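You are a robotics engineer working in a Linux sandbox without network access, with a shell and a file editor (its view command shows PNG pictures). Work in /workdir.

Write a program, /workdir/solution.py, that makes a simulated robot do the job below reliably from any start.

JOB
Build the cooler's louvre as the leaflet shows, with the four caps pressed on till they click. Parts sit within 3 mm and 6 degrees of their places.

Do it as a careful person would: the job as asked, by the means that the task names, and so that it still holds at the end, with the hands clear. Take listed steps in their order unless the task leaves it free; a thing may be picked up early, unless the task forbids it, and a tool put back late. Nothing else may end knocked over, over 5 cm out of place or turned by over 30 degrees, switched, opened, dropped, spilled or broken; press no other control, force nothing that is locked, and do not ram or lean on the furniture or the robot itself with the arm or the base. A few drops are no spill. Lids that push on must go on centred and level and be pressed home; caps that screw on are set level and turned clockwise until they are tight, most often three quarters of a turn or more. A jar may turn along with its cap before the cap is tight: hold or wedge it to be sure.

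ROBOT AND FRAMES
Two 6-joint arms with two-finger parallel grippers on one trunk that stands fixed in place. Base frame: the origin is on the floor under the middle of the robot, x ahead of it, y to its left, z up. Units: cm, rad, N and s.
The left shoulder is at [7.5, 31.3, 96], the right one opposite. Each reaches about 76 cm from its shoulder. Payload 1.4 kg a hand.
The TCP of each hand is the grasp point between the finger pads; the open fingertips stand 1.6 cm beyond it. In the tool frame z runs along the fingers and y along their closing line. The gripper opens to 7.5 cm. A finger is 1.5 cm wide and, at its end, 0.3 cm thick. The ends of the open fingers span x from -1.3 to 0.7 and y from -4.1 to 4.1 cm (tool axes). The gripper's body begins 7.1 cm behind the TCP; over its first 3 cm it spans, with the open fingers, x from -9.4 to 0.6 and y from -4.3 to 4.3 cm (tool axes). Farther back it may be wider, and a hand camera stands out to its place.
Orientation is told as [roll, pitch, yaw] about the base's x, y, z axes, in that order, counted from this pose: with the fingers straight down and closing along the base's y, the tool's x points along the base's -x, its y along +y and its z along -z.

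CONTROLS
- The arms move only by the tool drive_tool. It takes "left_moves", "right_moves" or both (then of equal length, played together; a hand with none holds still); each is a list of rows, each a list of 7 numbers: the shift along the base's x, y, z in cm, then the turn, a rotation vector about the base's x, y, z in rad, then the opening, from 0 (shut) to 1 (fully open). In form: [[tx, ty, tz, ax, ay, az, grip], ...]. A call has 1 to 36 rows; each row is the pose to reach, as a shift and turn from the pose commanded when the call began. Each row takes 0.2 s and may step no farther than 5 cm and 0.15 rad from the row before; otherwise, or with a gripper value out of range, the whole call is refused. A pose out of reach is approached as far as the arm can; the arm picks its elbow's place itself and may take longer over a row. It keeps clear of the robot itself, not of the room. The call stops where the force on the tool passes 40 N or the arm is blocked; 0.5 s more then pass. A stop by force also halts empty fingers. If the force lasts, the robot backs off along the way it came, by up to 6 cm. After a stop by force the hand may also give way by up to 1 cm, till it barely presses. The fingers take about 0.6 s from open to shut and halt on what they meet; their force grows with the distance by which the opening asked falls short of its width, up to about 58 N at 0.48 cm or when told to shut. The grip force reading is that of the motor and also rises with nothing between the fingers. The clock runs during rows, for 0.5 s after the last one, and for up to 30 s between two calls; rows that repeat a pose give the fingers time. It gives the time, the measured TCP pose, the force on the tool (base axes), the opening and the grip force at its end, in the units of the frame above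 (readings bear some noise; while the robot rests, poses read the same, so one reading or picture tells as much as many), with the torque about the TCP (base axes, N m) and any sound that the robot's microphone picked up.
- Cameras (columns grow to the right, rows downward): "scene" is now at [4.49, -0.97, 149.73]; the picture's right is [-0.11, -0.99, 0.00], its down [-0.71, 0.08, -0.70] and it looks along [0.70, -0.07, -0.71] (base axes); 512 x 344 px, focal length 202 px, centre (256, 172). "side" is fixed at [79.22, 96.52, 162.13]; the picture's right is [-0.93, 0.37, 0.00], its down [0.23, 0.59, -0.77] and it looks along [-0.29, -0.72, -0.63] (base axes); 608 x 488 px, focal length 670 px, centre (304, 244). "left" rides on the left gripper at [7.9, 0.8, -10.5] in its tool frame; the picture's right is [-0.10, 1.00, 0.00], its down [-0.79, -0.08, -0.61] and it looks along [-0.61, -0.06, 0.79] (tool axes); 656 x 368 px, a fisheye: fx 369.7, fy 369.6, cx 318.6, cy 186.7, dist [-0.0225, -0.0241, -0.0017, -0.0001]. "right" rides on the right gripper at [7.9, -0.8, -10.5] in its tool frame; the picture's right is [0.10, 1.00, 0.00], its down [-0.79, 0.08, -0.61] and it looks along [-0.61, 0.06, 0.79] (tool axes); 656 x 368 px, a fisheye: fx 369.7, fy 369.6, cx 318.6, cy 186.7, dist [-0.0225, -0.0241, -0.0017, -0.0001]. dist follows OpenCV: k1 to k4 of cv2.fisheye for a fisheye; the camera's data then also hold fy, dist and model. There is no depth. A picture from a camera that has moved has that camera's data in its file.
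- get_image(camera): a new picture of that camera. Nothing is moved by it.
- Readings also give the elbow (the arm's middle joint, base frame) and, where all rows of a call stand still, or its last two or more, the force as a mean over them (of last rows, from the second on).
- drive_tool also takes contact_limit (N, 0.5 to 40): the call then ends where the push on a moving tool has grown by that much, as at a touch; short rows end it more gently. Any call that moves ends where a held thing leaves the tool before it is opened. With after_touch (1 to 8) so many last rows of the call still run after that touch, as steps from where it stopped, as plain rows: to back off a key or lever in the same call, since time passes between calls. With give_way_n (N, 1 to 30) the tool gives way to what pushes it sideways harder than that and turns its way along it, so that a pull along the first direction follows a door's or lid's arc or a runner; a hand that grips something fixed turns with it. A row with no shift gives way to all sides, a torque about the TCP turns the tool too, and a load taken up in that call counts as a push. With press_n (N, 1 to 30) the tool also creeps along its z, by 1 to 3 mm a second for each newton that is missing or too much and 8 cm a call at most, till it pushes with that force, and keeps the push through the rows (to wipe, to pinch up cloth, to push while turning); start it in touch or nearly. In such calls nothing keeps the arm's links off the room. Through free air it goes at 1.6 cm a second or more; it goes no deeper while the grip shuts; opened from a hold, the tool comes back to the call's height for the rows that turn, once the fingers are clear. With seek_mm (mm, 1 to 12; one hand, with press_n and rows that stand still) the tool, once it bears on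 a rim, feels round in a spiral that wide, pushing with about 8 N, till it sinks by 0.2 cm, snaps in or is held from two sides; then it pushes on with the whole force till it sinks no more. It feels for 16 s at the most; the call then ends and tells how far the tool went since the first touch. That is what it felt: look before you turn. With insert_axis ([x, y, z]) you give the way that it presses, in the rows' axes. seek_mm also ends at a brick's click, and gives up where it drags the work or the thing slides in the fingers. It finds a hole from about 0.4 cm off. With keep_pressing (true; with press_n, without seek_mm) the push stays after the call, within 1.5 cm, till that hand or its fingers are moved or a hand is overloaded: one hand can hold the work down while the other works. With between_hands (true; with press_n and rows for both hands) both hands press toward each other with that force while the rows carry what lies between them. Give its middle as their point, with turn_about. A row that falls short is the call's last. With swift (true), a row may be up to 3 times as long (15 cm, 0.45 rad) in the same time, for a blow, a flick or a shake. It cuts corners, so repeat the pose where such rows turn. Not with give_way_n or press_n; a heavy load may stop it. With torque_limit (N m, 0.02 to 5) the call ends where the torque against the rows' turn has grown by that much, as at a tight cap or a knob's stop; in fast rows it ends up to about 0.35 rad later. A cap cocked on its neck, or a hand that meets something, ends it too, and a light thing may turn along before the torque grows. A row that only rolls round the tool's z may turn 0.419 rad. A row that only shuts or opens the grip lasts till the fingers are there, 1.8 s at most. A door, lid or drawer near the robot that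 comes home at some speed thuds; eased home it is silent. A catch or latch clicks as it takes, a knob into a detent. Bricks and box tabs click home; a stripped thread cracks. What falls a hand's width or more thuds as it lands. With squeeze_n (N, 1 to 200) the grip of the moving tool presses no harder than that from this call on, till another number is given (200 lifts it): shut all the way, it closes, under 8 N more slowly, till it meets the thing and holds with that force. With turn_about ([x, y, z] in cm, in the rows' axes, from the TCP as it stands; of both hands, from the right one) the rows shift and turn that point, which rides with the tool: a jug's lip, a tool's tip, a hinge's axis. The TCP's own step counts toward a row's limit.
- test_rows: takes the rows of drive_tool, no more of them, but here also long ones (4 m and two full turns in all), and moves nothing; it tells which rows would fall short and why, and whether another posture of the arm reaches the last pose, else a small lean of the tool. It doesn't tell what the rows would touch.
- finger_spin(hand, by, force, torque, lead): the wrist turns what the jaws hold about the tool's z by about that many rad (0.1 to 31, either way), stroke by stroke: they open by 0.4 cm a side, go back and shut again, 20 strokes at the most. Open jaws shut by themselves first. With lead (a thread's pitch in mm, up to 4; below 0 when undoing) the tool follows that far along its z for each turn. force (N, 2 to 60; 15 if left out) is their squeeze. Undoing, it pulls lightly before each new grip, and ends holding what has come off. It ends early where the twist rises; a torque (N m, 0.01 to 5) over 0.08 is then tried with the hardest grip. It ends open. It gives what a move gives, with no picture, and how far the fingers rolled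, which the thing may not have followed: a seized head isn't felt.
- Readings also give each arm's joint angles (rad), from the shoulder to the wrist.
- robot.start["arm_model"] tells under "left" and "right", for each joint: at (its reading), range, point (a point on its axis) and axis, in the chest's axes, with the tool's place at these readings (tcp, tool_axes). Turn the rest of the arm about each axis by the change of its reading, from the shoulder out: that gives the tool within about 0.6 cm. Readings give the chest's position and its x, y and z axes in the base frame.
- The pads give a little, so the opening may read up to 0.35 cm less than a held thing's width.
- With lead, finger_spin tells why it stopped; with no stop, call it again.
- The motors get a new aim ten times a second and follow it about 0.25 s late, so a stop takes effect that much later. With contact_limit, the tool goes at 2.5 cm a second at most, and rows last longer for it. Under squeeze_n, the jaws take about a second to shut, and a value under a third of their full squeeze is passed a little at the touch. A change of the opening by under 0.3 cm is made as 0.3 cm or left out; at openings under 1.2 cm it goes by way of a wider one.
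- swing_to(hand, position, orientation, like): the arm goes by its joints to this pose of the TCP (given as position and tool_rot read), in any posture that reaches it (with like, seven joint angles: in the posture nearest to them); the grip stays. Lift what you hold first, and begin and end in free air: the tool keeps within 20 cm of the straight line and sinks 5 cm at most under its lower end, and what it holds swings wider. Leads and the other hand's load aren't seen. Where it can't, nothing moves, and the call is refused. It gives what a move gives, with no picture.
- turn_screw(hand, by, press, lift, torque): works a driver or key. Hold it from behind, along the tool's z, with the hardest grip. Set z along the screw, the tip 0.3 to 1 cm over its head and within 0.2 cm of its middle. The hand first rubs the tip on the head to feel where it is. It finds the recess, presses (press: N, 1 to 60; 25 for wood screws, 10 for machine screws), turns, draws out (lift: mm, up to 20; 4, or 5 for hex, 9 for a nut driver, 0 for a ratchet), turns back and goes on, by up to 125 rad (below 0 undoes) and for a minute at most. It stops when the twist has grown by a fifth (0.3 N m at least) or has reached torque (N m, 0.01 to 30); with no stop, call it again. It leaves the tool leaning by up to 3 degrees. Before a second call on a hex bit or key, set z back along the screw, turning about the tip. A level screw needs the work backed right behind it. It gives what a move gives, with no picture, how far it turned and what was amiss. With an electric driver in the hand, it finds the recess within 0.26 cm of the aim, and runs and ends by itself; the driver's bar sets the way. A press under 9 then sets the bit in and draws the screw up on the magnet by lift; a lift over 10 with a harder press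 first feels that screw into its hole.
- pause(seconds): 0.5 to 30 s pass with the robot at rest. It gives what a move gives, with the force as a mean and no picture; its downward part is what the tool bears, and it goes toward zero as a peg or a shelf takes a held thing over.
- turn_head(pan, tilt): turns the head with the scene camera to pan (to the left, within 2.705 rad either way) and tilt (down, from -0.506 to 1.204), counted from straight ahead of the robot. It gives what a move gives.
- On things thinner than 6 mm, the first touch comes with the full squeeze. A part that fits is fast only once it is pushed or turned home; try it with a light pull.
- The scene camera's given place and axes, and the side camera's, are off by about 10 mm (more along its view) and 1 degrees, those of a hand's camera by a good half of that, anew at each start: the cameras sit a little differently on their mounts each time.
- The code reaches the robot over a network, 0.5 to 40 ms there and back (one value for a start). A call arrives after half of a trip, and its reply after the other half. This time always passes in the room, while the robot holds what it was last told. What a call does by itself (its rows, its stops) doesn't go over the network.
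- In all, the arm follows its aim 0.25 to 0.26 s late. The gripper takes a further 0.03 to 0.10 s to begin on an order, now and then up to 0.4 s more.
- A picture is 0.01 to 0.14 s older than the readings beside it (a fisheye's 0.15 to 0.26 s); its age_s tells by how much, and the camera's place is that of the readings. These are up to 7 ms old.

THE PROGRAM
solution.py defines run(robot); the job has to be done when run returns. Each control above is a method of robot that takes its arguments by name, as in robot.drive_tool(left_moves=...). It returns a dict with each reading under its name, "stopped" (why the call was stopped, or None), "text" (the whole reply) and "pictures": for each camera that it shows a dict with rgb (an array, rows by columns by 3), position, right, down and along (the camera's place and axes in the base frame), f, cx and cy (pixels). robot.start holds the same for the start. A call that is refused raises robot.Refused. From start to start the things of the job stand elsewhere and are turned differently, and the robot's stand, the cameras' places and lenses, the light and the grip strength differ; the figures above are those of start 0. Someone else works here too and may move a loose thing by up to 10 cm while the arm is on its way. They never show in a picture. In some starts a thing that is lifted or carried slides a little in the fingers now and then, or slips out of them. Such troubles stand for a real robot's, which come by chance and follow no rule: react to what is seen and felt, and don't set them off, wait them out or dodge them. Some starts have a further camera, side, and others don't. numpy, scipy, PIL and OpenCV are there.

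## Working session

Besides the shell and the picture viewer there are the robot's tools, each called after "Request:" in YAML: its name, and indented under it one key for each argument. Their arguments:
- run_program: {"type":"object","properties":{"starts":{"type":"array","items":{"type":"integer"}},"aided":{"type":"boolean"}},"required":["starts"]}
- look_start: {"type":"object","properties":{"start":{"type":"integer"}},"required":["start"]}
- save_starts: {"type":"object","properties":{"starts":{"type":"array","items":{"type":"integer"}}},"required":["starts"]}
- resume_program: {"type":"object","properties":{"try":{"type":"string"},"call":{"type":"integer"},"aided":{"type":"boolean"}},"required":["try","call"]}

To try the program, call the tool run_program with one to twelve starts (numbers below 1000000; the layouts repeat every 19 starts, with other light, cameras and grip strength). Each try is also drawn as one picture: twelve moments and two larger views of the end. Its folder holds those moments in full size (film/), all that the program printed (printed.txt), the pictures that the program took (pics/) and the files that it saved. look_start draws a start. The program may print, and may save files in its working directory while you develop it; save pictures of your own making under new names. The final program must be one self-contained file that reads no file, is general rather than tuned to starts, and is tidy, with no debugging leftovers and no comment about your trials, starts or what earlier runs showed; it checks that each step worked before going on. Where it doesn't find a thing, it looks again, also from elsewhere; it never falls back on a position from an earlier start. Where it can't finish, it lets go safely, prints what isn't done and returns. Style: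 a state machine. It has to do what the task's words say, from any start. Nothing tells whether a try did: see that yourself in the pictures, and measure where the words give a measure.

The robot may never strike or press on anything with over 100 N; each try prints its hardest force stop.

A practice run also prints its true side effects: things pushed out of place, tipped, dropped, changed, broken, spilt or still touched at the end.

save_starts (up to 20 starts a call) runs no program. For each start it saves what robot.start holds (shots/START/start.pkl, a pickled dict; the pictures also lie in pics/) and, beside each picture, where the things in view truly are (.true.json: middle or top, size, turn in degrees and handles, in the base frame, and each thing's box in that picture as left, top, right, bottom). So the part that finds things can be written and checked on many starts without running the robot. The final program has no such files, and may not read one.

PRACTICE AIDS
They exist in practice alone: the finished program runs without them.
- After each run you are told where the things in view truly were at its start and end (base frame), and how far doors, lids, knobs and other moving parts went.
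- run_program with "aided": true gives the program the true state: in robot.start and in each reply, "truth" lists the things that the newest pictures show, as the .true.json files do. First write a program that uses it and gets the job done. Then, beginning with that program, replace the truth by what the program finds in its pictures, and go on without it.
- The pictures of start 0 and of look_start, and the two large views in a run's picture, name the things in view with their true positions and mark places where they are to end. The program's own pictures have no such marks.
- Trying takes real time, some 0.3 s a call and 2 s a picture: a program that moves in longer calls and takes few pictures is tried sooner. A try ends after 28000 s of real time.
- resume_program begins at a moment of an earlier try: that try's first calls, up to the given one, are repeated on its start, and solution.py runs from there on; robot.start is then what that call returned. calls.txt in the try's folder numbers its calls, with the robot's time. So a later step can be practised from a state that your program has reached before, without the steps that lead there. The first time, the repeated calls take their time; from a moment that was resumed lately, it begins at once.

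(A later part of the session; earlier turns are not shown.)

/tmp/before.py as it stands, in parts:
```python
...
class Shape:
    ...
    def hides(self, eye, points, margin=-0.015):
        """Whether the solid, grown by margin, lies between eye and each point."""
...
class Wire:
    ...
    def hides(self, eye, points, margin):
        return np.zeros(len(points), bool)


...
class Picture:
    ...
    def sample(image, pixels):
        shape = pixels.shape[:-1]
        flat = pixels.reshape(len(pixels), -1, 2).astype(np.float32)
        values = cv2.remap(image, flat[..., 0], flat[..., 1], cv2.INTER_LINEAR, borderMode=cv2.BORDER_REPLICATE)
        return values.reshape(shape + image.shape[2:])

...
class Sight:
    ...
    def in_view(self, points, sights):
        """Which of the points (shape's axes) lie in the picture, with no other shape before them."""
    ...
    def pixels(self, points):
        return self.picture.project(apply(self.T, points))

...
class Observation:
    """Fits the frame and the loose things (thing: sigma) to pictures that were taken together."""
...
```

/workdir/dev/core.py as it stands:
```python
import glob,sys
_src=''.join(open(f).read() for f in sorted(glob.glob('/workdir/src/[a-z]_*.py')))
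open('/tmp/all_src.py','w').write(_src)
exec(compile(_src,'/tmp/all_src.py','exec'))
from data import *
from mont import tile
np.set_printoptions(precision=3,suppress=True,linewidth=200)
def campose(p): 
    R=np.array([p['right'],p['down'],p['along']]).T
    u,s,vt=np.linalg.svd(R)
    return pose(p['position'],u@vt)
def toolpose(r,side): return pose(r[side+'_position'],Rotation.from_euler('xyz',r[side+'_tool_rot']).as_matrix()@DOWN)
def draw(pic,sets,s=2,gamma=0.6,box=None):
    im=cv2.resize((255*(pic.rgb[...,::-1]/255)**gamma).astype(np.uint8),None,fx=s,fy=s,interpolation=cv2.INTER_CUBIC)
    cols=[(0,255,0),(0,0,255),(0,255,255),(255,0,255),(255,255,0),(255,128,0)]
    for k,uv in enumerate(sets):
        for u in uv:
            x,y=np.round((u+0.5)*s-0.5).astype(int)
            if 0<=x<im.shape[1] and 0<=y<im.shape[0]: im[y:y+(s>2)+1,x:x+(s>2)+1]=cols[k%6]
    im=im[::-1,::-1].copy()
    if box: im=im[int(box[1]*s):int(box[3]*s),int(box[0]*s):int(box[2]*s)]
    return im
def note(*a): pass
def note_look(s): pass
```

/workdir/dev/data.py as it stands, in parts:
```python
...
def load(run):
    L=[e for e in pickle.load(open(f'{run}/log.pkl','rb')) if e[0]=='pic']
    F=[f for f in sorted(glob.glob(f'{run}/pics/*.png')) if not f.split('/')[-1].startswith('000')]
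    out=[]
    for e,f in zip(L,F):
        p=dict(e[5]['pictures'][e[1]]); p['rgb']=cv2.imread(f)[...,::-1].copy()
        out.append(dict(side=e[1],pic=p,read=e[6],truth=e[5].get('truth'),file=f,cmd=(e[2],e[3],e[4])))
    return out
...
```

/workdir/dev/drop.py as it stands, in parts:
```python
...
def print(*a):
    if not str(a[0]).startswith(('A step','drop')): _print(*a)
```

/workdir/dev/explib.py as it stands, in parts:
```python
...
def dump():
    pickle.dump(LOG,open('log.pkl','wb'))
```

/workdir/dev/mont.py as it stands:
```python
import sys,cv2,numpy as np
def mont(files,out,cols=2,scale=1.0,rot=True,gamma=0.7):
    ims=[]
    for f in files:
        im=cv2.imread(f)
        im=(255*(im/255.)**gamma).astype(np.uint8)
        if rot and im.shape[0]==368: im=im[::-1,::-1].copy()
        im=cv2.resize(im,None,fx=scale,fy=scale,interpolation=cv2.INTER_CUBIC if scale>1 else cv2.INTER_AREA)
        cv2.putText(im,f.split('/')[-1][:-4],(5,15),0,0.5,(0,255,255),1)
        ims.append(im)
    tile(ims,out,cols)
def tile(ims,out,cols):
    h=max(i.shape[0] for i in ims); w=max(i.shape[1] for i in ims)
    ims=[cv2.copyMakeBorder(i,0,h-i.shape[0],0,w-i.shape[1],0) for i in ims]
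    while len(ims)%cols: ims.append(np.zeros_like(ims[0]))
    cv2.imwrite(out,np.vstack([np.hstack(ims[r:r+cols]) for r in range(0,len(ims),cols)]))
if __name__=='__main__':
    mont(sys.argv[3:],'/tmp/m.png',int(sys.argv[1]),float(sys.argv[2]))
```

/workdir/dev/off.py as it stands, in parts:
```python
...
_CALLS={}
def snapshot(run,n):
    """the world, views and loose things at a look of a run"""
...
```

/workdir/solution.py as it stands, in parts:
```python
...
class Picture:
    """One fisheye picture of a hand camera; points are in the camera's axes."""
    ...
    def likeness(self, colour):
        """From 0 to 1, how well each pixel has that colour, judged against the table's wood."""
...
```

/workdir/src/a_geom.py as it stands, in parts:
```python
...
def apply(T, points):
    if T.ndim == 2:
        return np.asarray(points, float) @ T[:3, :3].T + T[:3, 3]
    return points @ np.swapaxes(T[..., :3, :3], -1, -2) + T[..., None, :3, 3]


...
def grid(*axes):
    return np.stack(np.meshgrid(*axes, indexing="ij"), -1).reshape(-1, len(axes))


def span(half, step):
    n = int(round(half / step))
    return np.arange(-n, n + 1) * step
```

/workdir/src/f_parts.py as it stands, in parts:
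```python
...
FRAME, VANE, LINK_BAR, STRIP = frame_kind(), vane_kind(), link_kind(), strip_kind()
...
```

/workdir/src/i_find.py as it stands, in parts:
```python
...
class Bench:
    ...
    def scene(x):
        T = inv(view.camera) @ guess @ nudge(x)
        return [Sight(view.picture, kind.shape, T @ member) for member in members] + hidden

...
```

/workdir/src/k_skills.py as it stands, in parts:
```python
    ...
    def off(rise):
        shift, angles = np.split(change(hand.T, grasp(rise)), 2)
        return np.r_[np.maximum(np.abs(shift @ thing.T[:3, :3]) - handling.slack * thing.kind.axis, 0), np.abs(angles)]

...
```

```bash
cd /workdir && cat src/c_view.py src/h_world.py
```

```text
# ---------------------------------------------------------------- pictures

GAMMA = 1.6                             # a blurred edge is steepest at its true place in brightness to this power


def ramp(value, zero, one):
    return np.clip((value - zero) / (one - zero), 0, 1)


class Picture:
    """One fisheye picture of a hand camera; points are in the camera's axes."""

    def __init__(self, data):
        self.rgb = np.asarray(data["rgb"])
        self.focal = np.float32([data["f"], data["fy"]])
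        self.centre = np.float32([data["cx"], data["cy"]])
        self.dist = [float(k) for k in data["dist"]]
        self.size = np.array(self.rgb.shape[1::-1])
        self.tone = np.log(cv2.GaussianBlur(np.float32(self.rgb), (0, 0), 0.7) + 25)
        self.light = cv2.GaussianBlur(np.float32(self.rgb) ** GAMMA, (0, 0), 0.7)
        self._responses, self._likeness = {}, {}

    def _bend(self, angle):
        k, t = self.dist, angle * angle
        return 1 + t * (k[0] + t * (k[1] + t * (k[2] + t * k[3])))

    def project(self, points):
        radius = np.sqrt(points[..., 0] ** 2 + points[..., 1] ** 2 + 1e-12)
        angle = np.arctan2(radius, points[..., 2])
        scale = angle * self._bend(np.minimum(angle, 1.3)) / radius
        return points[..., :2] * scale[..., None] * self.focal + self.centre

    def rays(self, pixels):
        flat = (np.asarray(pixels, float) - self.centre) / self.focal
        bent = np.maximum(np.linalg.norm(flat, axis=-1), 1e-9)
        angle = bent
        for _ in range(6):
            angle = bent / self._bend(angle)
        return np.concatenate([flat * (np.sin(angle) / bent)[..., None], np.cos(angle)[..., None]], -1)

    def inside(self, pixels, border=3):
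        within = (pixels > border) & (pixels < np.float32(self.size - 1 - border))
        return within[..., 0] & within[..., 1]

    @staticmethod
    def sample(image, pixels):
        shape = pixels.shape[:-1]
        flat = pixels.reshape(len(pixels), -1, 2).astype(np.float32)
        values = cv2.remap(image, flat[..., 0], flat[..., 1], cv2.INTER_LINEAR, borderMode=cv2.BORDER_REPLICATE)
        return values.reshape(shape + image.shape[2:])

    def response(self, blur=0):
        """For eight directions, how much each pixel looks like an edge across that direction."""
        if blur not in self._responses:
            if blur:
                layers = [cv2.GaussianBlur(cv2.dilate(np.float32(m), np.ones((3, 3))), (0, 0), blur) for m in self.response()]
            else:
                gx, gy = (cv2.Sobel(self.tone, cv2.CV_32F, *order, scale=0.125) for order in ((1, 0), (0, 1)))
                xx, xy, yy = ((a * b).mean(2) for a, b in ((gx, gx), (gx, gy), (gy, gy)))
                floor = 0.012 ** 2 + 3 * np.median(xx + yy)
                across = (np.cos(a) ** 2 * xx + np.sin(2 * a) * xy + np.sin(a) ** 2 * yy
                          for a in np.arange(8) * np.pi / 8)
                layers = [np.maximum(3 * part - 2 * (xx + yy), 0) / (xx + yy + floor) for part in across]
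            self._responses[blur] = np.array(layers, np.float16)
        return self._responses[blur]

    def likeness(self, colour):
        """From 0 to 1, how well each pixel has that colour, judged against the table's wood."""
        if not self._likeness:
            red, green, blue = np.moveaxis(self.tone, -1, 0)
            warm = red - blue
            near = np.s_[:self.size[1] * 2 // 3]
            wood = warm[near] > min(0.25, np.percentile(warm[near], 70))
            wood_warm, wood_red, wood_green = (np.median(m[near][wood]) for m in (warm, red, green))
            plain = ramp(warm, 0.7 * wood_warm, 0.35 * wood_warm) * ramp(warm, -0.45, -0.3)
            blueness = ramp(warm, -0.2, -0.45)
            self._likeness = {
                "blue": blueness,
                "orange": ramp(warm - wood_warm, 0.15, 0.45) * ramp(red - wood_red, -0.25, 0.05),
                "white": plain * ramp(green - wood_green, 0.0, 0.35),
                "cream": ramp(warm, 1.1 * wood_warm, 0.6 * wood_warm) * ramp(green - wood_green, 0.0, 0.3),
                "grey": plain * ramp(green - wood_green, 0.65, 0.4),
                "black": plain * ramp(red - wood_red, -0.25, -0.55) * (1 - cv2.dilate(blueness, np.ones((5, 5)))),
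                "wood": ramp(warm, 0.4 * wood_warm, 0.7 * wood_warm)}
        return self._likeness[colour].astype(np.float32)

    def find_edges(self, pixels, normals, reach):
        """Along each normal, the offset in pixels of the likeliest edge, and a weight from 0 to 1."""
        steps = span(reach + 1.0, 0.5)
        lines = pixels[:, None] + steps[:, None] * normals[:, None]
        along = (normals[:, ::-1] * [1, -1])[:, None]
        profile = sum(self.sample(self.light, lines + k * along) for k in (-1.2, 0, 1.2)) / 3
        mean = profile.mean(1, keepdims=True) + 1
        profile = profile / (GAMMA * mean * (1 + 25 / mean ** (1 / GAMMA)))
        slope = np.sqrt(((profile[:, 2:] - profile[:, :-2]) ** 2).mean(2))
        before, middle, after = slope[:, :-2], slope[:, 1:-1], slope[:, 2:]
        steps = steps[2:-2]
        strength = middle ** 2 / (middle ** 2 + 0.025 ** 2) * ((middle >= before) & (middle >= after))
        best = np.argmax(strength * np.sqrt(middle) * np.exp(-1.5 * (steps / reach) ** 2), 1)
        pick = np.arange(len(best)), best
        curve = np.minimum(before[pick] - 2 * middle[pick] + after[pick], -1e-9)
        fine = np.clip(0.25 * (before[pick] - after[pick]) / curve, -0.25, 0.25)
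        return steps[best] + fine, strength[pick]


# ---------------------------------------------------------------- what is where

CAMERA_SIGMA = np.array([0.3, 0.3, 0.3, 0.012, 0.012, 0.012])
AT_REST = np.array([0.4, 0.4, 0.08, 0.006, 0.006, 0.02])
TUMBLED = np.array([0.4, 0.4, 0.4, 0.03, 0.03, 0.03])
ASKEW = np.array([0.5, 0.5, 0.2, 0.015, 0.04, 0.04])
IN_HAND = np.array([0.15, 0.15, 0.15, 0.03, 0.03, 0.03])
LET_GO = np.array([0.1, 0.1, 0.15, 0.015, 0.03, 0.01])
CAP_IN_HAND = np.array([0.15, 0.15, 0.15, 0.012, 0.012, 0.012])
BLADE_IN_HAND = np.array([0.05, 0.15, 0.15, 0.03, 0.008, 0.005])
ROUND = np.array([1, 1, 1, 1, 1, 1e-3])                                       # a cap's turn doesn't matter
LANDMARK = {FRAME: 1.0, VANE: 0.2, LINK_BAR: 0.3, STRIP: 0.5, CAP: 0.3}       # how far a seated part is trusted


class Thing:
    """T is its pose; while a hand holds it, grip is its pose in the tool's axes. A fallen one may lie anyhow."""

    def __init__(self, kind, T, place=None):
        self.kind, self._T, self.place = kind, T, place
        self.hand = self.grip = None
        self.misses, self.fallen = 0, False

    @property
    def T(self):
        return self.hand.T @ self.grip if self.hand else self._T

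    @T.setter
    def T(self, T):
        if self.hand:
            self.grip = inv(self.hand.T) @ T
        self._T = T

    @property
    def seated(self):
        return getattr(self.place, "seat", False)

    def held_by(self, hand):
        T = self.T
        if self.hand:
            self.hand.load = None
        self.hand = hand
        if hand:
            hand.load = self
        self.T = T


class Observation:
    """Fits the frame and the loose things (thing: sigma) to pictures that were taken together."""

    def __init__(self, world, views, loose, anchored=True, wide=1.0):
        self.world, self.views, self.loose = world, views, list(loose)
        self.shown = [t for t in world.things if t.kind.shape] + [t for t in loose if t not in world.things]
        self.poses = {thing: thing.T for thing in self.shown}
        self.landmarks = [t for t in self.shown if t is world.frame or t.seated and t not in loose]
        self.tools = {hand: hand.T for hand in world.hands}
        doubts = [sigma * (ROUND if thing.kind is CAP else 1) for thing, sigma in loose.items()]
        self.sigma = np.concatenate([CAMERA_SIGMA * wide] * len(views) + doubts)
        x = np.zeros(len(self.sigma))
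        self.anchors = set()
        for n in range(len(views) if anchored and world.frame else 0):
            x = self._anchor(x, n)
        self.fit, self.plainness = None, -np.inf
        self._try(self._homed(x, 0))
        for attempt in range(6 * bool(loose)):
            self._try(self._homed(x, attempt) if attempt else x)
            if all(quality > 0.7 or points < 25 for quality, points in (self.seen(t, [v]) for t in loose for v in views)):
                break
        for n, thing in enumerate(self.loose, len(views)):
            shift = self._lengthwise(thing) if len(views) > 1 and thing.kind is not CAP else 0
            if np.linalg.norm(shift) > 0.12:
                x = self.fit.x.copy()
                x[6 * n:6 * n + 3] += shift
                self.sigma[6 * n:6 * n + 3] += 2 * np.abs(shift)
                self._try(x, 0.0)
        self.x = self.fit.x

    def _homed(self, x, seed):
        """x with each loose thing brought roughly onto the pictures; with a seed, from a chance pose near its own."""
        for n, thing in enumerate(self.loose, len(self.views)):
            sigma, used = self._block(n), {(view, thing) for view in self.views}
            if not (self.anchors or thing.hand):
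                sigma[6 * n:6 * n + 6] = np.hypot(sigma[6 * n:6 * n + 6], self.sigma[:6])
            if seed:
                x, sigma = x + sigma * np.random.default_rng(seed).standard_normal(len(x)), 0.5 * sigma
            x = home_in(lambda y: self.scene(y, used), x, sigma, 1500 if seed else 4000)
        return x

    def _try(self, x, gain=0.03):
        """Fits from x on; the new fit is kept if the loose things show more plainly by it."""
        before, used = self.fit, self.anchors | {(view, thing) for view in self.views for thing in self.loose}
        self.fit = Fit(lambda y: self.scene(y, used), self.sigma, x)
        strain = ((self.fit.x / self.sigma)[6 * len(self.views):] ** 2).sum()
        plainness = sum(self.seen(thing)[0] + 0.3 * self.colour(thing) for thing in self.loose) - 0.004 * strain
        self.tries = getattr(self, "tries", []) + [(plainness, self.fit.x)]  #D
        if plainness > self.plainness + gain:
            self.plainness = plainness
        else:
            self.fit = before

    def _lengthwise(self, thing):
        """How far along its length a long thing lies from its fit, as told by its ends."""
        shifts = span(1.8, 0.04)
        score = sum(sight.ends_score(self.fit.sights, thing.kind.axis, shifts) for sight in self.sights_of(thing))
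        plain = score.max() > 1.15 * score[len(shifts) // 2] + 6
        return plain * shifts[np.argmax(score)] * thing.kind.axis

    def sights_of(self, thing):
        return [sight for sight in self.fit.sights if sight.used and sight.key[1] is thing]

    def _block(self, n):
        return self.sigma * (np.arange(len(self.sigma)) // 6 == n)

    def _anchor(self, x, n):
        """Sets one camera by the frame and what sits in it, if enough of them shows."""
        used = {(self.views[n], thing) for thing in self.landmarks}
        sights = self.scene(x, used)
        if sum(len(sight.outline(sights)[0]) for sight in sights if sight.used) < 90:
            return x
        block = np.eye(len(x))[6 * n:6 * n + 6]
        rest, best = x - block.T @ block @ x, None
        for scale in (1, 3):
            found = home_in(lambda y: self.scene(y, used), x, self._block(n) * scale, 4000 * scale)
            fit = Fit(lambda y: self.scene(rest + y @ block, used), self.sigma[:6] * scale, block @ found, (5, 4, 3))
            best = max(fit, best or fit, key=lambda fit: fit.quality)
            if best.quality > 0.58:
                break
        if best.quality < 0.42:
            return x
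        self.anchors |= used
        return rest + best.x @ block

    def tool(self, view, x=None):
        n = self.views.index(view)
        return view.tool @ nudge((self.x if x is None else x)[6 * n:6 * n + 6])

    def pose(self, thing, x=None):
        x = self.x if x is None else x
        T = self.poses[thing]
        for view in self.views:
            if thing.hand is view.hand:
                T = self.tool(view, x) @ thing.grip
        if thing in self.loose:
            n, pivot = len(self.views) + self.loose.index(thing), 0.75 * thing.kind.hull[-1, 2] * EZ
            T = T @ pose(pivot) @ nudge(x[6 * n:6 * n + 6]) @ pose(-pivot)
        return T

    def scene(self, x, used):
        sights = []
        placed = {thing: self.pose(thing, x) for thing in self.shown}
        tools = {**self.tools, **{view.hand: self.tool(view, x) for view in self.views}}
        for view in self.views:
            back = inv(self.tool(view, x) @ view.hand.mount)
            for thing, T in placed.items():
                look = (None, LANDMARK[thing.kind]) if thing in self.landmarks else (thing.kind.colour, 1.0)
                sights.append(Sight(view.picture, thing.kind.shape, back @ T, (view, thing) in used, 0.03, *look))
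                sights[-1].key = view, thing
            sights += view.gripper()
            other = self.world.other(view.hand)
            if view.joints is view.hand.joints:
                sights += gripper_sights(view.picture, back @ tools[other], other.width)
                sights.append(Sight(view.picture, BODY_SHAPE, back @ tools[other], False, 0.2))
        return sights

    def seen(self, thing, views=None):
        """The share of a thing's visible edges that were found, and how many edge points are visible."""
        pick = [getattr(s, "key", None) in [(view, thing) for view in views or self.views] for s in self.fit.sights]
        count = self.fit.count[pick].sum()
        return self.fit.match[pick] @ self.fit.count[pick] / max(count, 1), count

    def colour(self, thing, halo=0.0):
        """How well the thing's inside shows its colour; with halo, a ring of that radius about its middle."""
        values = [[]]
        for sight in self.sights_of(thing):
            points = sight.shape.core
            if halo:
                middle = points.mean(0)
                points = Shape.circle(middle, inv(sight.T)[:3, 3] - middle, halo, np.arange(24) * np.pi / 12)[0]
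            points = points[sight.in_view(points, self.fit.sights)]
            if len(points):
                values.append(sight.picture.sample(sight.picture.likeness(thing.kind.colour), sight.pixels(points)))
        values = np.concatenate(values)
        return values.mean() if len(values) else 0.0

    def shows(self, thing):
        """Whether the thing is plainly there where it was fitted: by edges and colour, or, as colours
        tell little in shade, by its edges alone if it was expected there."""
        (quality, points), colour = self.seen(thing), self.colour(thing)
        plain = quality > 0.45 and colour - (2.5 * self.colour(thing, 1.8) if thing.kind is CAP else 0) > 0.4
        expected = quality > 0.55 and thing in self.world.things and (thing.kind is not CAP or colour > 0.4)
        return points > 25 and (plain or expected)

    def adopt(self, things=None):
        """Takes the fitted poses as the truth about the hands and these things."""
        found = {thing: self.pose(thing) for thing in (self.loose if things is None else things)}
        for n, view in enumerate(self.views):
            hand, T = view.hand, self.tool(view)
            if self.seen(self.world.frame, [view])[1] > 150 and self.seen(self.world.frame, [view])[0] > 0.45:
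                hand.model.learn(hand.side, view.joints, T, self.fit.covariance[6 * n:6 * n + 6, 6 * n:6 * n + 6])
            if view.joints is hand.joints:
                hand.residual = inv(hand.pose_at(hand.joints)) @ T
        for thing, T in found.items():
            thing.T = T


class World:
    def __init__(self, robot):
        model = ArmModel()
        self.hands = [Hand(robot, side, model) for side in ("left", "right")]
        self.things, self.lost, self.frame, self.bench = [], [], None, None

    @property
    def table(self):
        return self.frame.T[2, 3] - BOARD

    def all(self, kind):
        return [thing for thing in self.things if thing.kind is kind]

    def forget(self, thing):
        """Strikes out a thing that is not where it was thought to be."""
        thing.held_by(None)
        self.things.remove(thing)
        self.lost.append(thing)

    def other(self, hand):
        return self.hands[hand is self.hands[0]]

    def resting(self, kind, place, yaw):
        return level([place[0], place[1], self.table + kind.foot], yaw)
```

```bash
cd /workdir && cat > /tmp/o.py <<'E'
import sys,json,numpy as np,cv2
from PIL import Image
sys.path.insert(0,'/workdir')
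import solution as S
d='runs/047_start208/pics/'
names=['014_right','016_right','019_right','021_right','521_right','519_right']
rows=[]
for n in names:
    j=json.load(open(d+n+'.json')); j['rgb']=np.array(Image.open(d+n+'.png').convert('RGB'))
    p=S.Picture(j)
    l=p.likeness('orange')
    r,g,b=np.moveaxis(p.tone,-1,0)
    rows.append(np.hstack([j['rgb'],np.dstack([l*255]*3).astype(np.uint8)]))
Image.fromarray(np.vstack(rows)).resize((984,1656)).save('/tmp/o.png')
E
python3 /tmp/o.py
```

```text
(no output)
```

View /tmp/o.png

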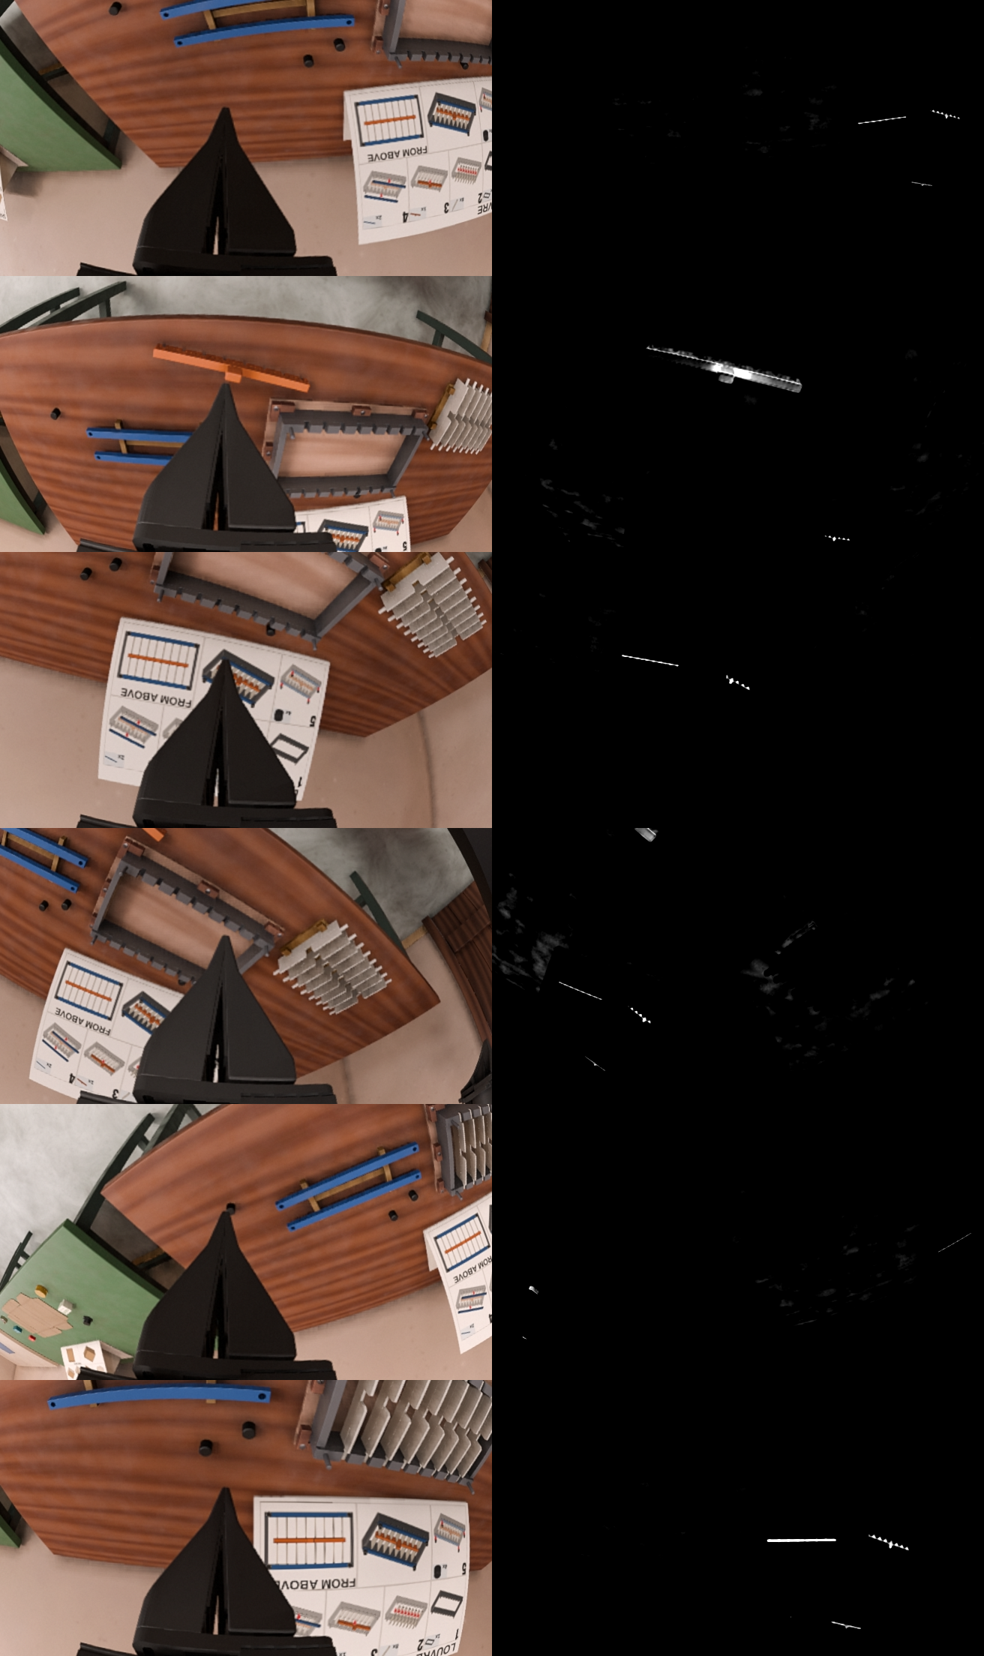

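```bash
cd /workdir && cat dev/off.py; echo ------; cat dev/replay.py; echo -----; cat dev/t82.py; ls runs | sed 's/_.*//' | uniq -c | tr '\n' ' '; du -sh runs; df -h . | tail -1; nproc
```

```text
"""offline stand-ins"""
from core import *
class FakeRobot:
    def __init__(s,start): s.start=start
def survey_world(s):
    st=pickle.load(open(f'/workdir/shots/{s}/start.pkl','rb')); W=World(FakeRobot(st)); H=dict(zip(('left','right'),W.hands)); views=[]
    for d in load(survey(s)):
        h=H[d['side']]; h.take(d['read']); views.append(View(h,d['pic']))
    for h in W.hands: h.take(st)
    return W,views
def show(obs,s=1.5,**k):
    ims=[]
    for v in obs.views:
        ims.append(draw(v.picture,[x.pixels(x.outline(obs.fit.sights,1500)[0]) for x in obs.fit.sights if x.used and x.picture is v.picture],s=s,**k))
    return ims
def run_world(run,upto=None):
    L=calls(run); W=World(FakeRobot(L[0][2])); H=dict(zip(('left','right'),W.hands)); views=[]
    for name,kw,r in L[1:upto]:
        if name=='drive_tool':
            for side,h in H.items():
                if side+'_moves' in kw: h.take(r)
        if name=='get_image': views.append(View(H[kw['camera']],r['pictures'][kw['camera']]))
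    for h in W.hands: h.take(L[0][2])
    return W,views
def ready(s):
    import os
    f=f'/tmp/r{s}.pkl'
    if os.path.exists(f): return pickle.load(open(f,'rb'))
    if s>18: W,V=run_world(f'../runs/009_start{s}'); V=V[:4]+V[8:12]
    else: W,V=survey_world(s)
    for h in W.hands: h.calibrate([h.first_view]+[v for v in V if v.hand is h][:2])
    for h in W.hands:
        vs=[v for v in V if v.hand is h]
        for v in vs: v.tool=h.pose_at(v.joints)
        find_frame(W,vs)
    anchor(W,V); anchor(W,V)
    tr=truth(s%19); t=tr['louvre frame'][0]; G=level([*t['centre'][:2],t['foot_top_z'][0]],t['yaw']*DEG)
    if G[:3,0]@W.frame.T[:3,0]<0: G=G@HALF_TURN
    G=G@inv(W.frame.T)
    for v in V: v.picture._responses={}; v.picture._likeness={}
    for h in W.hands: h.first_view=None; h.robot=None; h.reply=None
    W.frame.kind=None; pickle.dump((W,V,G,tr),open(f,'wb'))
    return W,V,G,tr
def get(s):
    W,V,G,tr=ready(s); W.frame.kind=FRAME; return W,V,G,tr
_CALLS={}
def snapshot(run,n):
    """the world, views and loose things at a look of a run"""
    run=f'/workdir/runs/{run}'
    if run not in _CALLS: _CALLS[run]=calls(run),pickle.load(open(run+'/snaps.pkl','rb'))
    L,S=_CALLS[run]; s=S[n]; W=World(FakeRobot(L[0][2])); H=dict(zip(('left','right'),W.hands)); W.hands[0].model.x=s['model'].copy()
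    for h,d in zip(W.hands,s['hands']): h.__dict__.update(d)
    K={k.name:k for k in (FRAME,VANE,LINK_BAR,STRIP,CAP,STAND,REST)}; T=[]
    for name,P,side,grip,known,seated in s['things']:
        t=Thing(K[name],P,Place(K[name],P,True) if seated else None); t.hand=H.get(side); t.grip=grip; T.append(t)
        if t.hand: t.hand.load=t
        if known: W.things.append(t)
    W.frame=W.all(FRAME)[0]
    V=[View(H[side],L[n-len(s['views'])+1+k][2]['pictures'][side]) for k,side in enumerate(s['views'])]
    return W,V,{T[i]:sg for i,sg in s['loose']}
def looks(run): return sorted(pickle.load(open(f'/workdir/runs/{run}/snaps.pkl','rb')))
------
"""replay.py RUN [solution]: runs a solution against a run's recorded replies"""
import sys,os,shutil
sys.path.insert(0,'/workdir/dev')
from data import calls
run=f'/workdir/runs/{sys.argv[1]}'; L=calls(run)
class R:
    class Refused(Exception): pass
    start=L[0][2]; n=0
    def __getattr__(s,name):
        def f(**kw):
            R.n+=1; e=L[R.n]; assert e[0]==name,(R.n,e[0],name)
            if 'refused' in e[2]: raise R.Refused(e[2]['refused'])
            return e[2]
        return f
d=f'/tmp/replay_{sys.argv[1]}'; os.makedirs(d,exist_ok=True); os.chdir(d)
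f=sys.argv[2] if len(sys.argv)>2 else '/workdir/solution.py'
g={}; exec(compile(open(f).read(),f,'exec'),g); g['run'](R())
if not os.path.exists(run+'/snaps.pkl'): shutil.copy('snaps.pkl',run)
-----
# how often would the wide refit be adopted in looks that preceded a good insertion?
from dry import *
import glob,re,random,core,off
class M: pass
def one(run,n):
    W,V,loose=snapshot(run,n); t=list(loose)[0]
    if not t.hand or len(loose)>1: return
    m=M(); m.thing=t; m.hand=t.hand; m.grip=copy.copy(HANDLING[t.kind].grips[0]); m.grip.width=t.hand.width
    core.look=lambda w,h,l,wide=1.0: Observation(w,V,l,wide=wide)
    said=[]; core.note=lambda *a: said.append(a)
    core.behold(W,[],m)
    if said: print(run,n,t.kind.name,said,flush=True)
    return 1
R=sorted(d.split('/')[-1] for p in sys.argv[1:] for d in glob.glob(f'/workdir/runs/{p}_start*')); c=0
for run in R:
    ns=[]
    for l in open(f'/workdir/runs/{run}/notes.txt'):
        q=re.findall(r' t(\d\.\d+)/(\d+)',l)
        if ' look ' in l and len(q)==2 and sum(float(a)*int(b) for a,b in q)<0.68*sum(int(b) for a,b in q): ns.append(int(re.match(r'\[(\d+)',l)[1]))
    for n in ns[:25]: c+=one(run,n) or 0
    off._CALLS.clear()
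print(c,'poor looks tested')
      1 002       1 003       1 004      10 005       9 006       1 007       1 008       5 009       3 010       3 011       2 012       3 013       2 014       4 015       8 016      11 017       7 018       7 019       8 020       6 021       7 022       8 023       7 024       8 025       2 026       8 027       8 028       8 029       1 030       8 031       8 032       6 033       1 034       8 035       8 036       8 037       6 038       1 039       8 040       1 041       1 042       1 043       1 044       1 045       6 046       8 047       3 sol 13G	runs
/dev/vda        252G   15G   67G  19% /
2
```

```bash
cd /workdir && cat src/d_fit.py src/f_parts.py; grep -n "likeness\|\.colour" src/*.py | cut -c1-170
```

```text
# ---------------------------------------------------------------- fitting models to pictures

def direction(normals):
    """Which of eight directions in the picture each normal has."""
    return np.round(np.arctan2(normals[:, 1], normals[:, 0]) * 8 / np.pi).astype(int) % 8


class Sight:
    """A shape at a pose in a picture's camera axes; one that is not used only hides the others."""

    def __init__(self, picture, shape, T, used=True, margin=-0.015, colour=None, weight=1.0):
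        self.picture, self.shape, self.T = picture, shape, T
        self.used, self.margin, self.colour, self.weight = used, margin, colour, weight

    def hides(self, points, margin=None):
        back = inv(self.T)
        return self.shape.hides(back[:3, 3], apply(back, points), self.margin if margin is None else margin)

    def in_view(self, points, sights):
        """Which of the points (shape's axes) lie in the picture, with no other shape before them."""
        seen = apply(self.T, points)
        free = (seen[:, 2] > 1) & self.picture.inside(self.picture.project(seen))
        for other in sights:
            if other.picture is self.picture and other is not self and free.any():
                free[free] = ~other.hides(seen[free])
        return free

    def outline(self, sights, most=700):
        """The visible edge points (shape's axes) and their normals in the picture."""
        picture, most = self.picture, int(most * self.weight)
        points, tangents = self.shape.edges(inv(self.T)[:3, 3])
        seen = apply(self.T, points)
        pixels = picture.project(seen)
        way = picture.project(apply(self.T, points + 0.05 * tangents)) - pixels
        size = 0.05 * picture.focal[0] / np.linalg.norm(seen, axis=1)
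        index = np.nonzero((seen[:, 2] > 1) & picture.inside(pixels) & (np.linalg.norm(way, axis=1) > 0.15 * size))[0]
        index = index[::max(1, len(index) // (4 * most))]
        if len(index):
            index = index[~self.hides(seen[index], -0.015)]
        index = index[self.in_view(points[index], sights)]
        normals = unit(way[index, ::-1] * [1, -1])
        if len(index) > 1:
            i, j = cKDTree(pixels[index]).query_pairs(3.0, output_type="ndarray").T
            apart = np.abs(((pixels[index[i]] - pixels[index[j]]) * normals[i]).sum(1))
            twin = (np.abs((normals[i] * normals[j]).sum(1)) > 0.85) & (apart > 0.8) & (apart < 2.0)
            single = ~np.isin(np.arange(len(index)), np.r_[i[twin], j[twin]])
            if single.mean() > 0.3:
                index, normals = index[single], normals[single]
        keep = np.unique(np.linspace(0, len(index) - 1, min(most, len(index))).astype(int))
        return points[index[keep]], normals[keep]

    def pixels(self, points):
        return self.picture.project(apply(self.T, points))

    def ends_score(self, sights, axis, shifts):
        """How well a long shape's ends lie on the picture, for each shift along its axis."""
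        points, normals = self.outline(sights)
        along = points @ axis
        way = unit(self.pixels(points + 0.05 * axis) - self.pixels(points))
        ends = (np.abs((way * normals).sum(1)) > 0.4) & (np.abs(along) > 0.7 * (self.shape.corners @ axis).max())
        if not ends.any():
            return np.zeros(len(shifts))
        moved, outward = points[ends] + shifts[:, None, None] * axis, 0.25 * np.sign(along[ends, None]) * axis
        u, v = np.moveaxis(np.clip(self.pixels(moved) + 0.5, 0, self.picture.size - 1).astype(int), -1, 0)
        inner, outer = (self.picture.sample(self.picture.likeness(self.colour), self.pixels(moved - s * outward)) for s in SIDES)
        return (self.picture.response(0.8)[direction(normals[ends]), v, u] + 0.7 * (inner - outer)).sum(1)


def search(scene, start, offsets, blur, most=120):
    """How well scene(start + offset) lies on its pictures, for each offset; shifts are taken as linear."""
    sights = scene(start)
    moved = [scene(start + 1e-3 * e) if offsets[:, k].any() else sights for k, e in enumerate(np.eye(len(start)))]
    batches = np.array_split(offsets.astype(np.float32), len(offsets) // 1000 + 1)

    def mean_on(n, points, layers, which, unseen):
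        """For each offset, the mean of a layer for each point at the pixel where that point shows."""
        picture, seen, means = sights[n].picture, apply(sights[n].T, points), []
        rates = np.array([(apply(m[n].T, points) - seen) / 1e-3 for m in moved], np.float32)
        for batch in batches:
            pixels = picture.project(seen.astype(np.float32) + np.tensordot(batch, rates, 1))
            u, v = np.moveaxis(np.clip(pixels + 0.5, 0, np.float32(picture.size - 1)).astype(np.int32), -1, 0)
            means.append(np.where(picture.inside(pixels, 1), layers[which, v, u], np.float32(unseen)).mean(1, np.float32))
        return np.concatenate(means)

    total, count = np.zeros(len(offsets)), 0
    for n, sight in enumerate(sights):
        points, normals = sight.outline(sights, most) if sight.used else ((), ())
        if len(points) < 4:
            continue
        score = mean_on(n, points, sight.picture.response(blur), direction(normals), 0.2)
        core = sight.shape.core[sight.in_view(sight.shape.core, sights)][:most] if sight.colour else ()
        if len(core):
            score += 0.4 * mean_on(n, core, sight.picture.likeness(sight.colour)[None], 0, 0.5)
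        total += len(points) * score
        count += len(points)
    return total / max(count, 1)


def home_in(scene, start, sigma, tries=4000):
    """The numbers, within a few sigma of start, at which the scene lies best on its pictures."""
    random = np.random.default_rng(0)
    x = start
    for scale, blur, count in ((1.2, 3.0, tries), (0.4, 1.5, tries // 3), (0.15, 0.8, tries // 5)):
        offsets = random.standard_normal((count, len(x))) * sigma * scale
        offsets[0] = 0
        strain = (((x + offsets - start) / np.maximum(sigma, 1e-6)) ** 2).sum(1)
        x = x + offsets[np.argmax(search(scene, x, offsets, blur) - 0.002 * strain)]
    return x


class Fit:
    """Adjusts the numbers x of scene(x) till its shapes lie on the edges of their pictures.

    Beforehand x is zero, give or take sigma. Afterwards `match` tells for each sight the share
    of its edge points that lie on an edge, and `count` how many there are."""

    def __init__(self, scene, sigma, start=None, reaches=(4, 3, 2, 2, 1.5)):
        sigma = np.asarray(sigma, float)
        x = np.zeros(len(sigma)) if start is None else np.array(start, float)
        outlines = None
        for stage, reach in enumerate(reaches):
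            sights = scene(x)
            if stage % 2 == 0:
                outlines = {n: s.outline(sights) for n, s in enumerate(sights) if s.used}
            moved = [scene(x + 1e-4 * e) for e in np.eye(len(x))]
            self.match, self.count = np.zeros(len(sights)), np.zeros(len(sights), int)
            rows, misses, weights = [np.zeros((0, len(x)))], [[]], [[]]
            for n, (points, normals) in outlines.items():
                if len(points) < 4:
                    continue
                pixels = sights[n].pixels(points)
                miss, weight = sights[n].picture.find_edges(pixels, normals, max(reach, 2.0))
                rates = [((m[n].pixels(points) - pixels) * normals).sum(1) / 1e-4 for m in moved]
                self.match[n], self.count[n] = np.mean(weight * (np.abs(miss) < 1.0)), len(points)
                rows.append(np.array(rates).T)
                misses.append(miss)
                alike = np.abs(normals @ normals.T) > 0.92
                weights.append(weight * sights[n].weight ** 2 / (1 + alike.sum(1) / 20))
            rows, misses, weights = np.vstack(rows), np.hstack(misses), np.hstack(weights)
            step = np.zeros(len(x))
            for _ in range(5):
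                trust = weights / (1 + ((misses - rows @ step) / (0.35 * reach)) ** 2) ** 2 / 0.4 ** 2
                self.information = rows.T @ (trust[:, None] * rows) + np.diag(sigma ** -2.0)
                step = np.linalg.solve(self.information, rows.T @ (trust * misses) - x / sigma ** 2)
            x = x + step
        self.x, self.sights = x, scene(x)
        self.covariance = np.linalg.inv(self.information)
        shares = self.count * [sight.weight for sight in self.sights]
        self.quality = self.match @ shares / max(shares.sum(), 1)


# ---------------------------------------------------------------- the parts (cm, each from the middle of its foot)

SIDES = (1, -1)
SLOTS = (np.arange(8) - 3.5) * 2.8      # the vanes' places along the frame
RAIL, RAIL_TOP = 7.5, 3.9               # the rails' middle lines, across the frame, and their height
POST, POST_TOP = 12.2, 6.1              # the posts' places along the rails, and their height
PIN = 2.6                               # the height of a vane's pins over its foot
HANG = 0.75                             # the height of a seated vane's foot in the frame
BOARD = 0.6                             # the jig's board under the frame
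TABLE_GUESS = 74.0                      # where the search for the frame begins
HALF_TURN = level((0, 0, 0), np.pi)


class Kind:
    """A sort of thing: shape and colour for pictures, boxes to keep clear of, and its foot's height at rest."""

    def __init__(self, name, shape, colour, boxes, foot):
        self.name, self.shape, self.colour, self.foot = name, shape, colour, foot
        boxes = np.sort(np.array(boxes, float), axis=1)
        self.middles, self.halves = boxes.mean(1), (boxes[:, 1] - boxes[:, 0]) / 2
        self.hull = box(boxes[:, 0].min(0), boxes[:, 1].max(0))
        self.axis = np.eye(3)[np.argmax(self.hull[-1] - self.hull[0])]
        self.sight_points = grid(*(a + (b - a) * np.array([0, 0.04, 0.15, 0.5, 0.85, 0.96, 1] if b - a > 6 else [0, 1])
                                   for a, b in zip(*self.hull[[0, -1]])))
        self.skin = np.vstack([grid(*(np.linspace(a, b, int((b - a) / 2.5) + 2) for a, b in zip(*ends)))
                               for ends in boxes])

    def distance(self, points):
        out = np.abs(points[:, None] - self.middles) - self.halves
        return (np.linalg.norm(np.maximum(out, 0), axis=2) + np.minimum(out.max(2), 0)).min(1)


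def frame_kind():
    blocks, rods = [], []
    boxes = [((-15.0, -9.8, -BOARD), (15.0, 9.8, 0.0))]
    for s in SIDES:
        blocks.append(box((-13.4, s * 6.8, 0), (13.4, s * 8.2, 3.1)))
        for a, b in zip(np.r_[-13.4, SLOTS + 0.31], np.r_[SLOTS - 0.31, 13.4]):
            first = [(a, RAIL_TOP)] if a == -13.4 else [(a, RAIL_TOP - 0.2), (a + 0.2, RAIL_TOP)]
            last = [(b, RAIL_TOP)] if b == 13.4 else [(b, RAIL_TOP - 0.2), (b - 0.2, RAIL_TOP)]
            blocks.append(prism([(a, 3.1), (b, 3.1)] + first + last, 1, s * 6.8, s * 8.2))
        blocks.append(box((s * 12.4, -6.8, 0), (s * 13.4, 6.8, 3.5)))
        rods += [((t * POST, s * RAIL, RAIL_TOP), (t * POST, s * RAIL, POST_TOP - 0.12), 0.275) for t in SIDES]
        boxes += [((-13.4, s * 6.8, 0), (13.4, s * 8.2, RAIL_TOP)), ((s * 12.4, -8.2, 0), (s * 13.4, 8.2, 3.5)),
                  ((-15.0, s * 8.2, 0), (15.0, s * 9.8, 1.1)), ((s * 13.4, -9.8, 0), (s * 15.0, 9.8, 1.1))]
        boxes += [((t * POST - 0.3, s * RAIL - 0.3, 0), (t * POST + 0.3, s * RAIL + 0.3, POST_TOP)) for t in SIDES]
    return Kind("frame", Shape(blocks, rods, pitch=0.25), "grey", boxes, BOARD)


def vane_kind():
    blocks = [box((-0.15, -6.62, 0), (0.15, 6.62, 1.8))]
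    blocks += [prism([(s * 0.7, 1.8), (s * 6.62, 1.8), (s * 6.62, 3.4), (s * 0.9, 3.4), (s * 0.7, 3.2)], 0, -0.15, 0.15)
               for s in SIDES]
    rods = [((0, s * 6.62, PIN), (0, s * 8.1, PIN), 0.27) for s in SIDES]
    boxes = [((-0.15, -6.6, 0), (0.15, 6.6, 3.4)), ((-0.25, -8.1, 2.35), (0.25, 8.1, 2.85))]
    return Kind("vane", Shape(blocks, rods, pitch=0.15), "cream", boxes, 0.6)


def link_kind():
    body, knob = ((-10.8, -0.6, 0), (10.8, 0.6, 2.0)), ((-0.95, -0.55, 2.0), (0.95, 0.55, 4.2))
    blocks = [box((-10.8, -0.6, 0.8), body[1]), box(*knob)]
    blocks += [box((a, -0.6, 0), (b, 0.6, 0.8)) for a, b in zip(np.r_[-10.8, SLOTS + 0.2], np.r_[SLOTS - 0.2, 10.8])]
    return Kind("link bar", Shape(blocks), "orange", [body, knob], 0.0)


def strip_kind():
    body = (-13.0, -0.7, 0), (13.0, 0.7, 1.0)
    shape = Shape([box((-12.985, -0.685, 0.015), (12.985, 0.685, 0.985))],
                  rings=[((s * POST, 0, 1.0), EZ, 0.32) for s in SIDES], pitch=0.12)
    shape.core = grid(span(12, 1.0), [0.0], [0.5])
    return Kind("keeper strip", shape, "blue", [body], 1.2)


FRAME, VANE, LINK_BAR, STRIP = frame_kind(), vane_kind(), link_kind(), strip_kind()
CAP = Kind("cap", Shape([], [((0, 0, 0), (0, 0, 1.43), 0.8)], pitch=0.1), "black",
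           [((-0.75, -0.75, 0), (0.75, 0.75, 1.6))], 0.0)
LOUVRE = Kind("louvre", None, None, [((-13.4, -8.2, 0), (13.4, 8.2, 5.2))], BOARD)
STAND = Kind("vane stand", None, None, [((-11.5, -5.0, 0), (11.5, 5.0, 1.5))], 0.0)
REST = Kind("strip rest", None, None,
            [((s * 6.5, -4.5, 0), (s * 7.5, 4.5, 1.2)) for s in SIDES] + [((-7, -0.5, 0), (7, 0.5, 1.2))], 0.0)
TRUNK = Kind("robot's trunk", None, None, [((-20, -60, 60), (16.2, 60, 86.4)), ((-6, -6, 86), (6, 6, 150))] +
             [((0, s * 23.7, 86), (12.4, s * 36.3, 98.2)) for s in SIDES], 0.0)


# ---------------------------------------------------------------- the gripper (tool axes)

FULL = 7.5                              # the widest opening
# A finger's cross-sections: z, how far it reaches back along x, and its thickness.
FINGER = np.array([(1.6, -0.6, 0.15), (1.3, -1.3, 0.2), (-1.04, -2.94, 0.62), (-5.13, -5.8, 2.32), (-6.0, -6.4, 2.32)])
FRONT = 0.68
FINGER_END = np.array([(FRONT, 0, 1.6), (-0.6, 0, 1.6), (-1.3, 0, 1.3)])
CAMERA = np.array([8.4, 0.0, -12.6])    # the middle of its housing
FINGER_SHAPES = [Shape([np.vstack([box((back, 0, z), (FRONT, s * thick, z)) for z, back, thick in sections])
                        for sections in (FINGER[:3], FINGER[2:])], pitch=9) for s in SIDES]
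CARRIAGE_SHAPE = Shape([box((-9.4, -6.2, -9.0), (0.75, 6.2, -5.9))], pitch=9)
BODY_SHAPE = Shape([], [((-4.4, 0, -8.0), (-4.4, 0, -22.0), 4.2), ((0, 0, -12.0), (9.0, 0, -10.5), 1.3)], pitch=9)


def finger_edges(width):
    """The edges of the fingers that their own camera sees plainly."""
    lines = [((FRONT, 0.2, 1.28), (FRONT, 0.58, -0.83), 16), ((FRONT, 0.72, -1.286), (FRONT, 2.066, -4.516), 24),
             ((FRONT, 0.045, 1.6), (FRONT, 0.1, 1.6), 2)]
    if width > 3:
        lines.append(((-1.7, 0.006, 0.76), (-4.783, 0.048, -3.72), 24))
    return Wire([((a + EY * width / 2) * [1, s, 1], (b + EY * width / 2) * [1, s, 1], n)
                 for a, b, n in lines for s in SIDES])


src/c_view.py:21:        self._responses, self._likeness = {}, {}
src/c_view.py:67:    def likeness(self, colour):
src/c_view.py:69:        if not self._likeness:
src/c_view.py:77:            self._likeness = {
src/c_view.py:85:        return self._likeness[colour].astype(np.float32)
src/d_fit.py:13:        self.used, self.margin, self.colour, self.weight = used, margin, colour, weight
src/d_fit.py:65:        inner, outer = (self.picture.sample(self.picture.likeness(self.colour), self.pixels(moved - s * outward)) for s in SIDES)
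src/d_fit.py:91:        core = sight.shape.core[sight.in_view(sight.shape.core, sights)][:most] if sight.colour else ()
src/d_fit.py:93:            score += 0.4 * mean_on(n, core, sight.picture.likeness(sight.colour)[None], 0, 0.5)
src/f_parts.py:18:        self.name, self.shape, self.colour, self.foot = name, shape, colour, foot
src/h_world.py:93:        plainness = sum(self.seen(thing)[0] + 0.3 * self.colour(thing) for thing in self.loose) - 0.004 * strain
src/h_world.py:154:                look = (None, LANDMARK[thing.kind]) if thing in self.landmarks else (thing.kind.colour, 1.0)
src/h_world.py:180:                values.append(sight.picture.sample(sight.picture.likeness(thing.kind.colour), sight.pixels(points)))
src/h_world.py:187:        (quality, points), colour = self.seen(thing), self.colour(thing)
src/h_world.py:188:        plain = quality > 0.45 and colour - (2.5 * self.colour(thing, 1.8) if thing.kind is CAP else 0) > 0.4
src/i_find.py:11:    """The pictures' likeness to a colour, or a share of it for each, laid on a level plane,
src/i_find.py:22:        total += shown * view.picture.sample(view.picture.likeness(colour) * (shares[view] if shares else 1), pixels)
src/i_find.py:48:    likeness, shown = top_view(views, colour, height)
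src/i_find.py:53:        inner, outer = (mean_under(likeness * shown, mask) * (1 + slack) / (mean_under(shown, mask) + slack)
src/i_find.py:189:        places = patches(views, kind.colour, world.table + kind.foot + 1.0, (kind.hull[-1, 0], 0.9), 6, within=within)
src/i_find.py:197:              * (1 - view.picture.likeness("grey")) / 2 for view in views}
src/i_find.py:200:    layers = [np.prod(top_view(views, kind.colour, height, shares=shares), 0) for height in heights]
src/i_find.py:245:    note("  fit", kind.name, T[:3, 3], T[2, :3], seen.seen(thing), seen.colour(thing))  #D
src/i_find.py:266:        plainness = quality + 0.3 * seen.colour(thing) - 0.15 * thing.misses
src/i_find.py:272:            thing.note = f"q{quality:.2f}/{points} c{seen.colour(thing):.2f}"  #D
src/i_find.py:291:def cap_likeness(view, T):
src/k_skills.py:345:            scores += [cap_likeness(seen.views[0], cap.T @ turned) for turned in CAP_STANCES]
```

```bash
cd /workdir/dev && cat core.py | head -20 && cat > t83.py <<'E'
# colour features of the link bar against its surroundings
from off import *
import glob,off
def feats(p):
    red,green,blue=np.moveaxis(p.tone,-1,0); warm=red-blue; near=np.s_[:p.size[1]*2//3]
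    wood=warm[near]>min(0.25,np.percentile(warm[near],70))
    return np.array([np.median(m[near][wood]) for m in (warm,red,green)])
out=[]
R=sorted(d.split('/')[-2] for p in sys.argv[2:] for d in glob.glob(f'/workdir/runs/{p}_start*/snaps.pkl'))
for run in R:
    S=pickle.load(open(f'/workdir/runs/{run}/snaps.pkl','rb'))
    ns=[n for n,s in sorted(S.items()) if any(s['things'][i][0]=='link bar' for i,_ in s['loose'])]
    for n in ns[:1]+ns[2:3]+ns[-3:-2]+ns[-1:]:
        try: W,V,loose=snapshot(run,n)
        except Exception as e: print(run,n,e); continue
        t=[t for t in loose if t.kind is LINK_BAR][0]
        o=Observation.__new__(Observation); o.world,o.views,o.loose=W,V,list(loose)
        o.shown=[t for t in W.things if t.kind.shape]+[t for t in loose if t not in W.things]; o.poses={t:t.T for t in o.shown}
        o.landmarks=[W.frame]; o.tools={h:h.T for h in W.hands}
        sights=o.scene(S[n]['x'],{(v,t) for v in V})
        for s in sights:
            if s.used:
                pts=s.shape.core; pts=pts[s.in_view(pts,sights)]
                ring=grid(span(10,1),[-3,3,-4.5,4.5],[0.]); ring=ring[s.in_view(ring,sights)&~s.hides(apply(s.T,ring),0.5)]
                if len(pts)>5 and len(ring)>5:
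                    out.append(dict(run=run,n=n,held=bool(t.hand),first=n==ns[0],wood=feats(s.picture),core=s.picture.sample(s.picture.tone,s.pixels(pts)),ring=s.picture.sample(s.picture.tone,s.pixels(ring))))
    off._CALLS.clear()
pickle.dump(out,open(sys.argv[1],'wb')); print(len(out))
E
(timeout 550 python3 t83.py /tmp/c1.pkl 024 025 027 028 &  timeout 550 python3 t83.py /tmp/c2.pkl 029 031 040 023 022; wait) 2>&1 | tail
```

```text
import glob,sys
_src=''.join(open(f).read() for f in sorted(glob.glob('/workdir/src/[a-z]_*.py')))
open('/tmp/all_src.py','w').write(_src)
exec(compile(_src,'/tmp/all_src.py','exec'))
from data import *
from mont import tile
np.set_printoptions(precision=3,suppress=True,linewidth=200)
def campose(p): 
    R=np.array([p['right'],p['down'],p['along']]).T
    u,s,vt=np.linalg.svd(R)
    return pose(p['position'],u@vt)
def toolpose(r,side): return pose(r[side+'_position'],Rotation.from_euler('xyz',r[side+'_tool_rot']).as_matrix()@DOWN)
def draw(pic,sets,s=2,gamma=0.6,box=None):
    im=cv2.resize((255*(pic.rgb[...,::-1]/255)**gamma).astype(np.uint8),None,fx=s,fy=s,interpolation=cv2.INTER_CUBIC)
    cols=[(0,255,0),(0,0,255),(0,255,255),(255,0,255),(255,255,0),(255,128,0)]
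    for k,uv in enumerate(sets):
        for u in uv:
            x,y=np.round((u+0.5)*s-0.5).astype(int)
            if 0<=x<im.shape[1] and 0<=y<im.shape[0]: im[y:y+(s>2)+1,x:x+(s>2)+1]=cols[k%6]
    im=im[::-1,::-1].copy()
148
208
```

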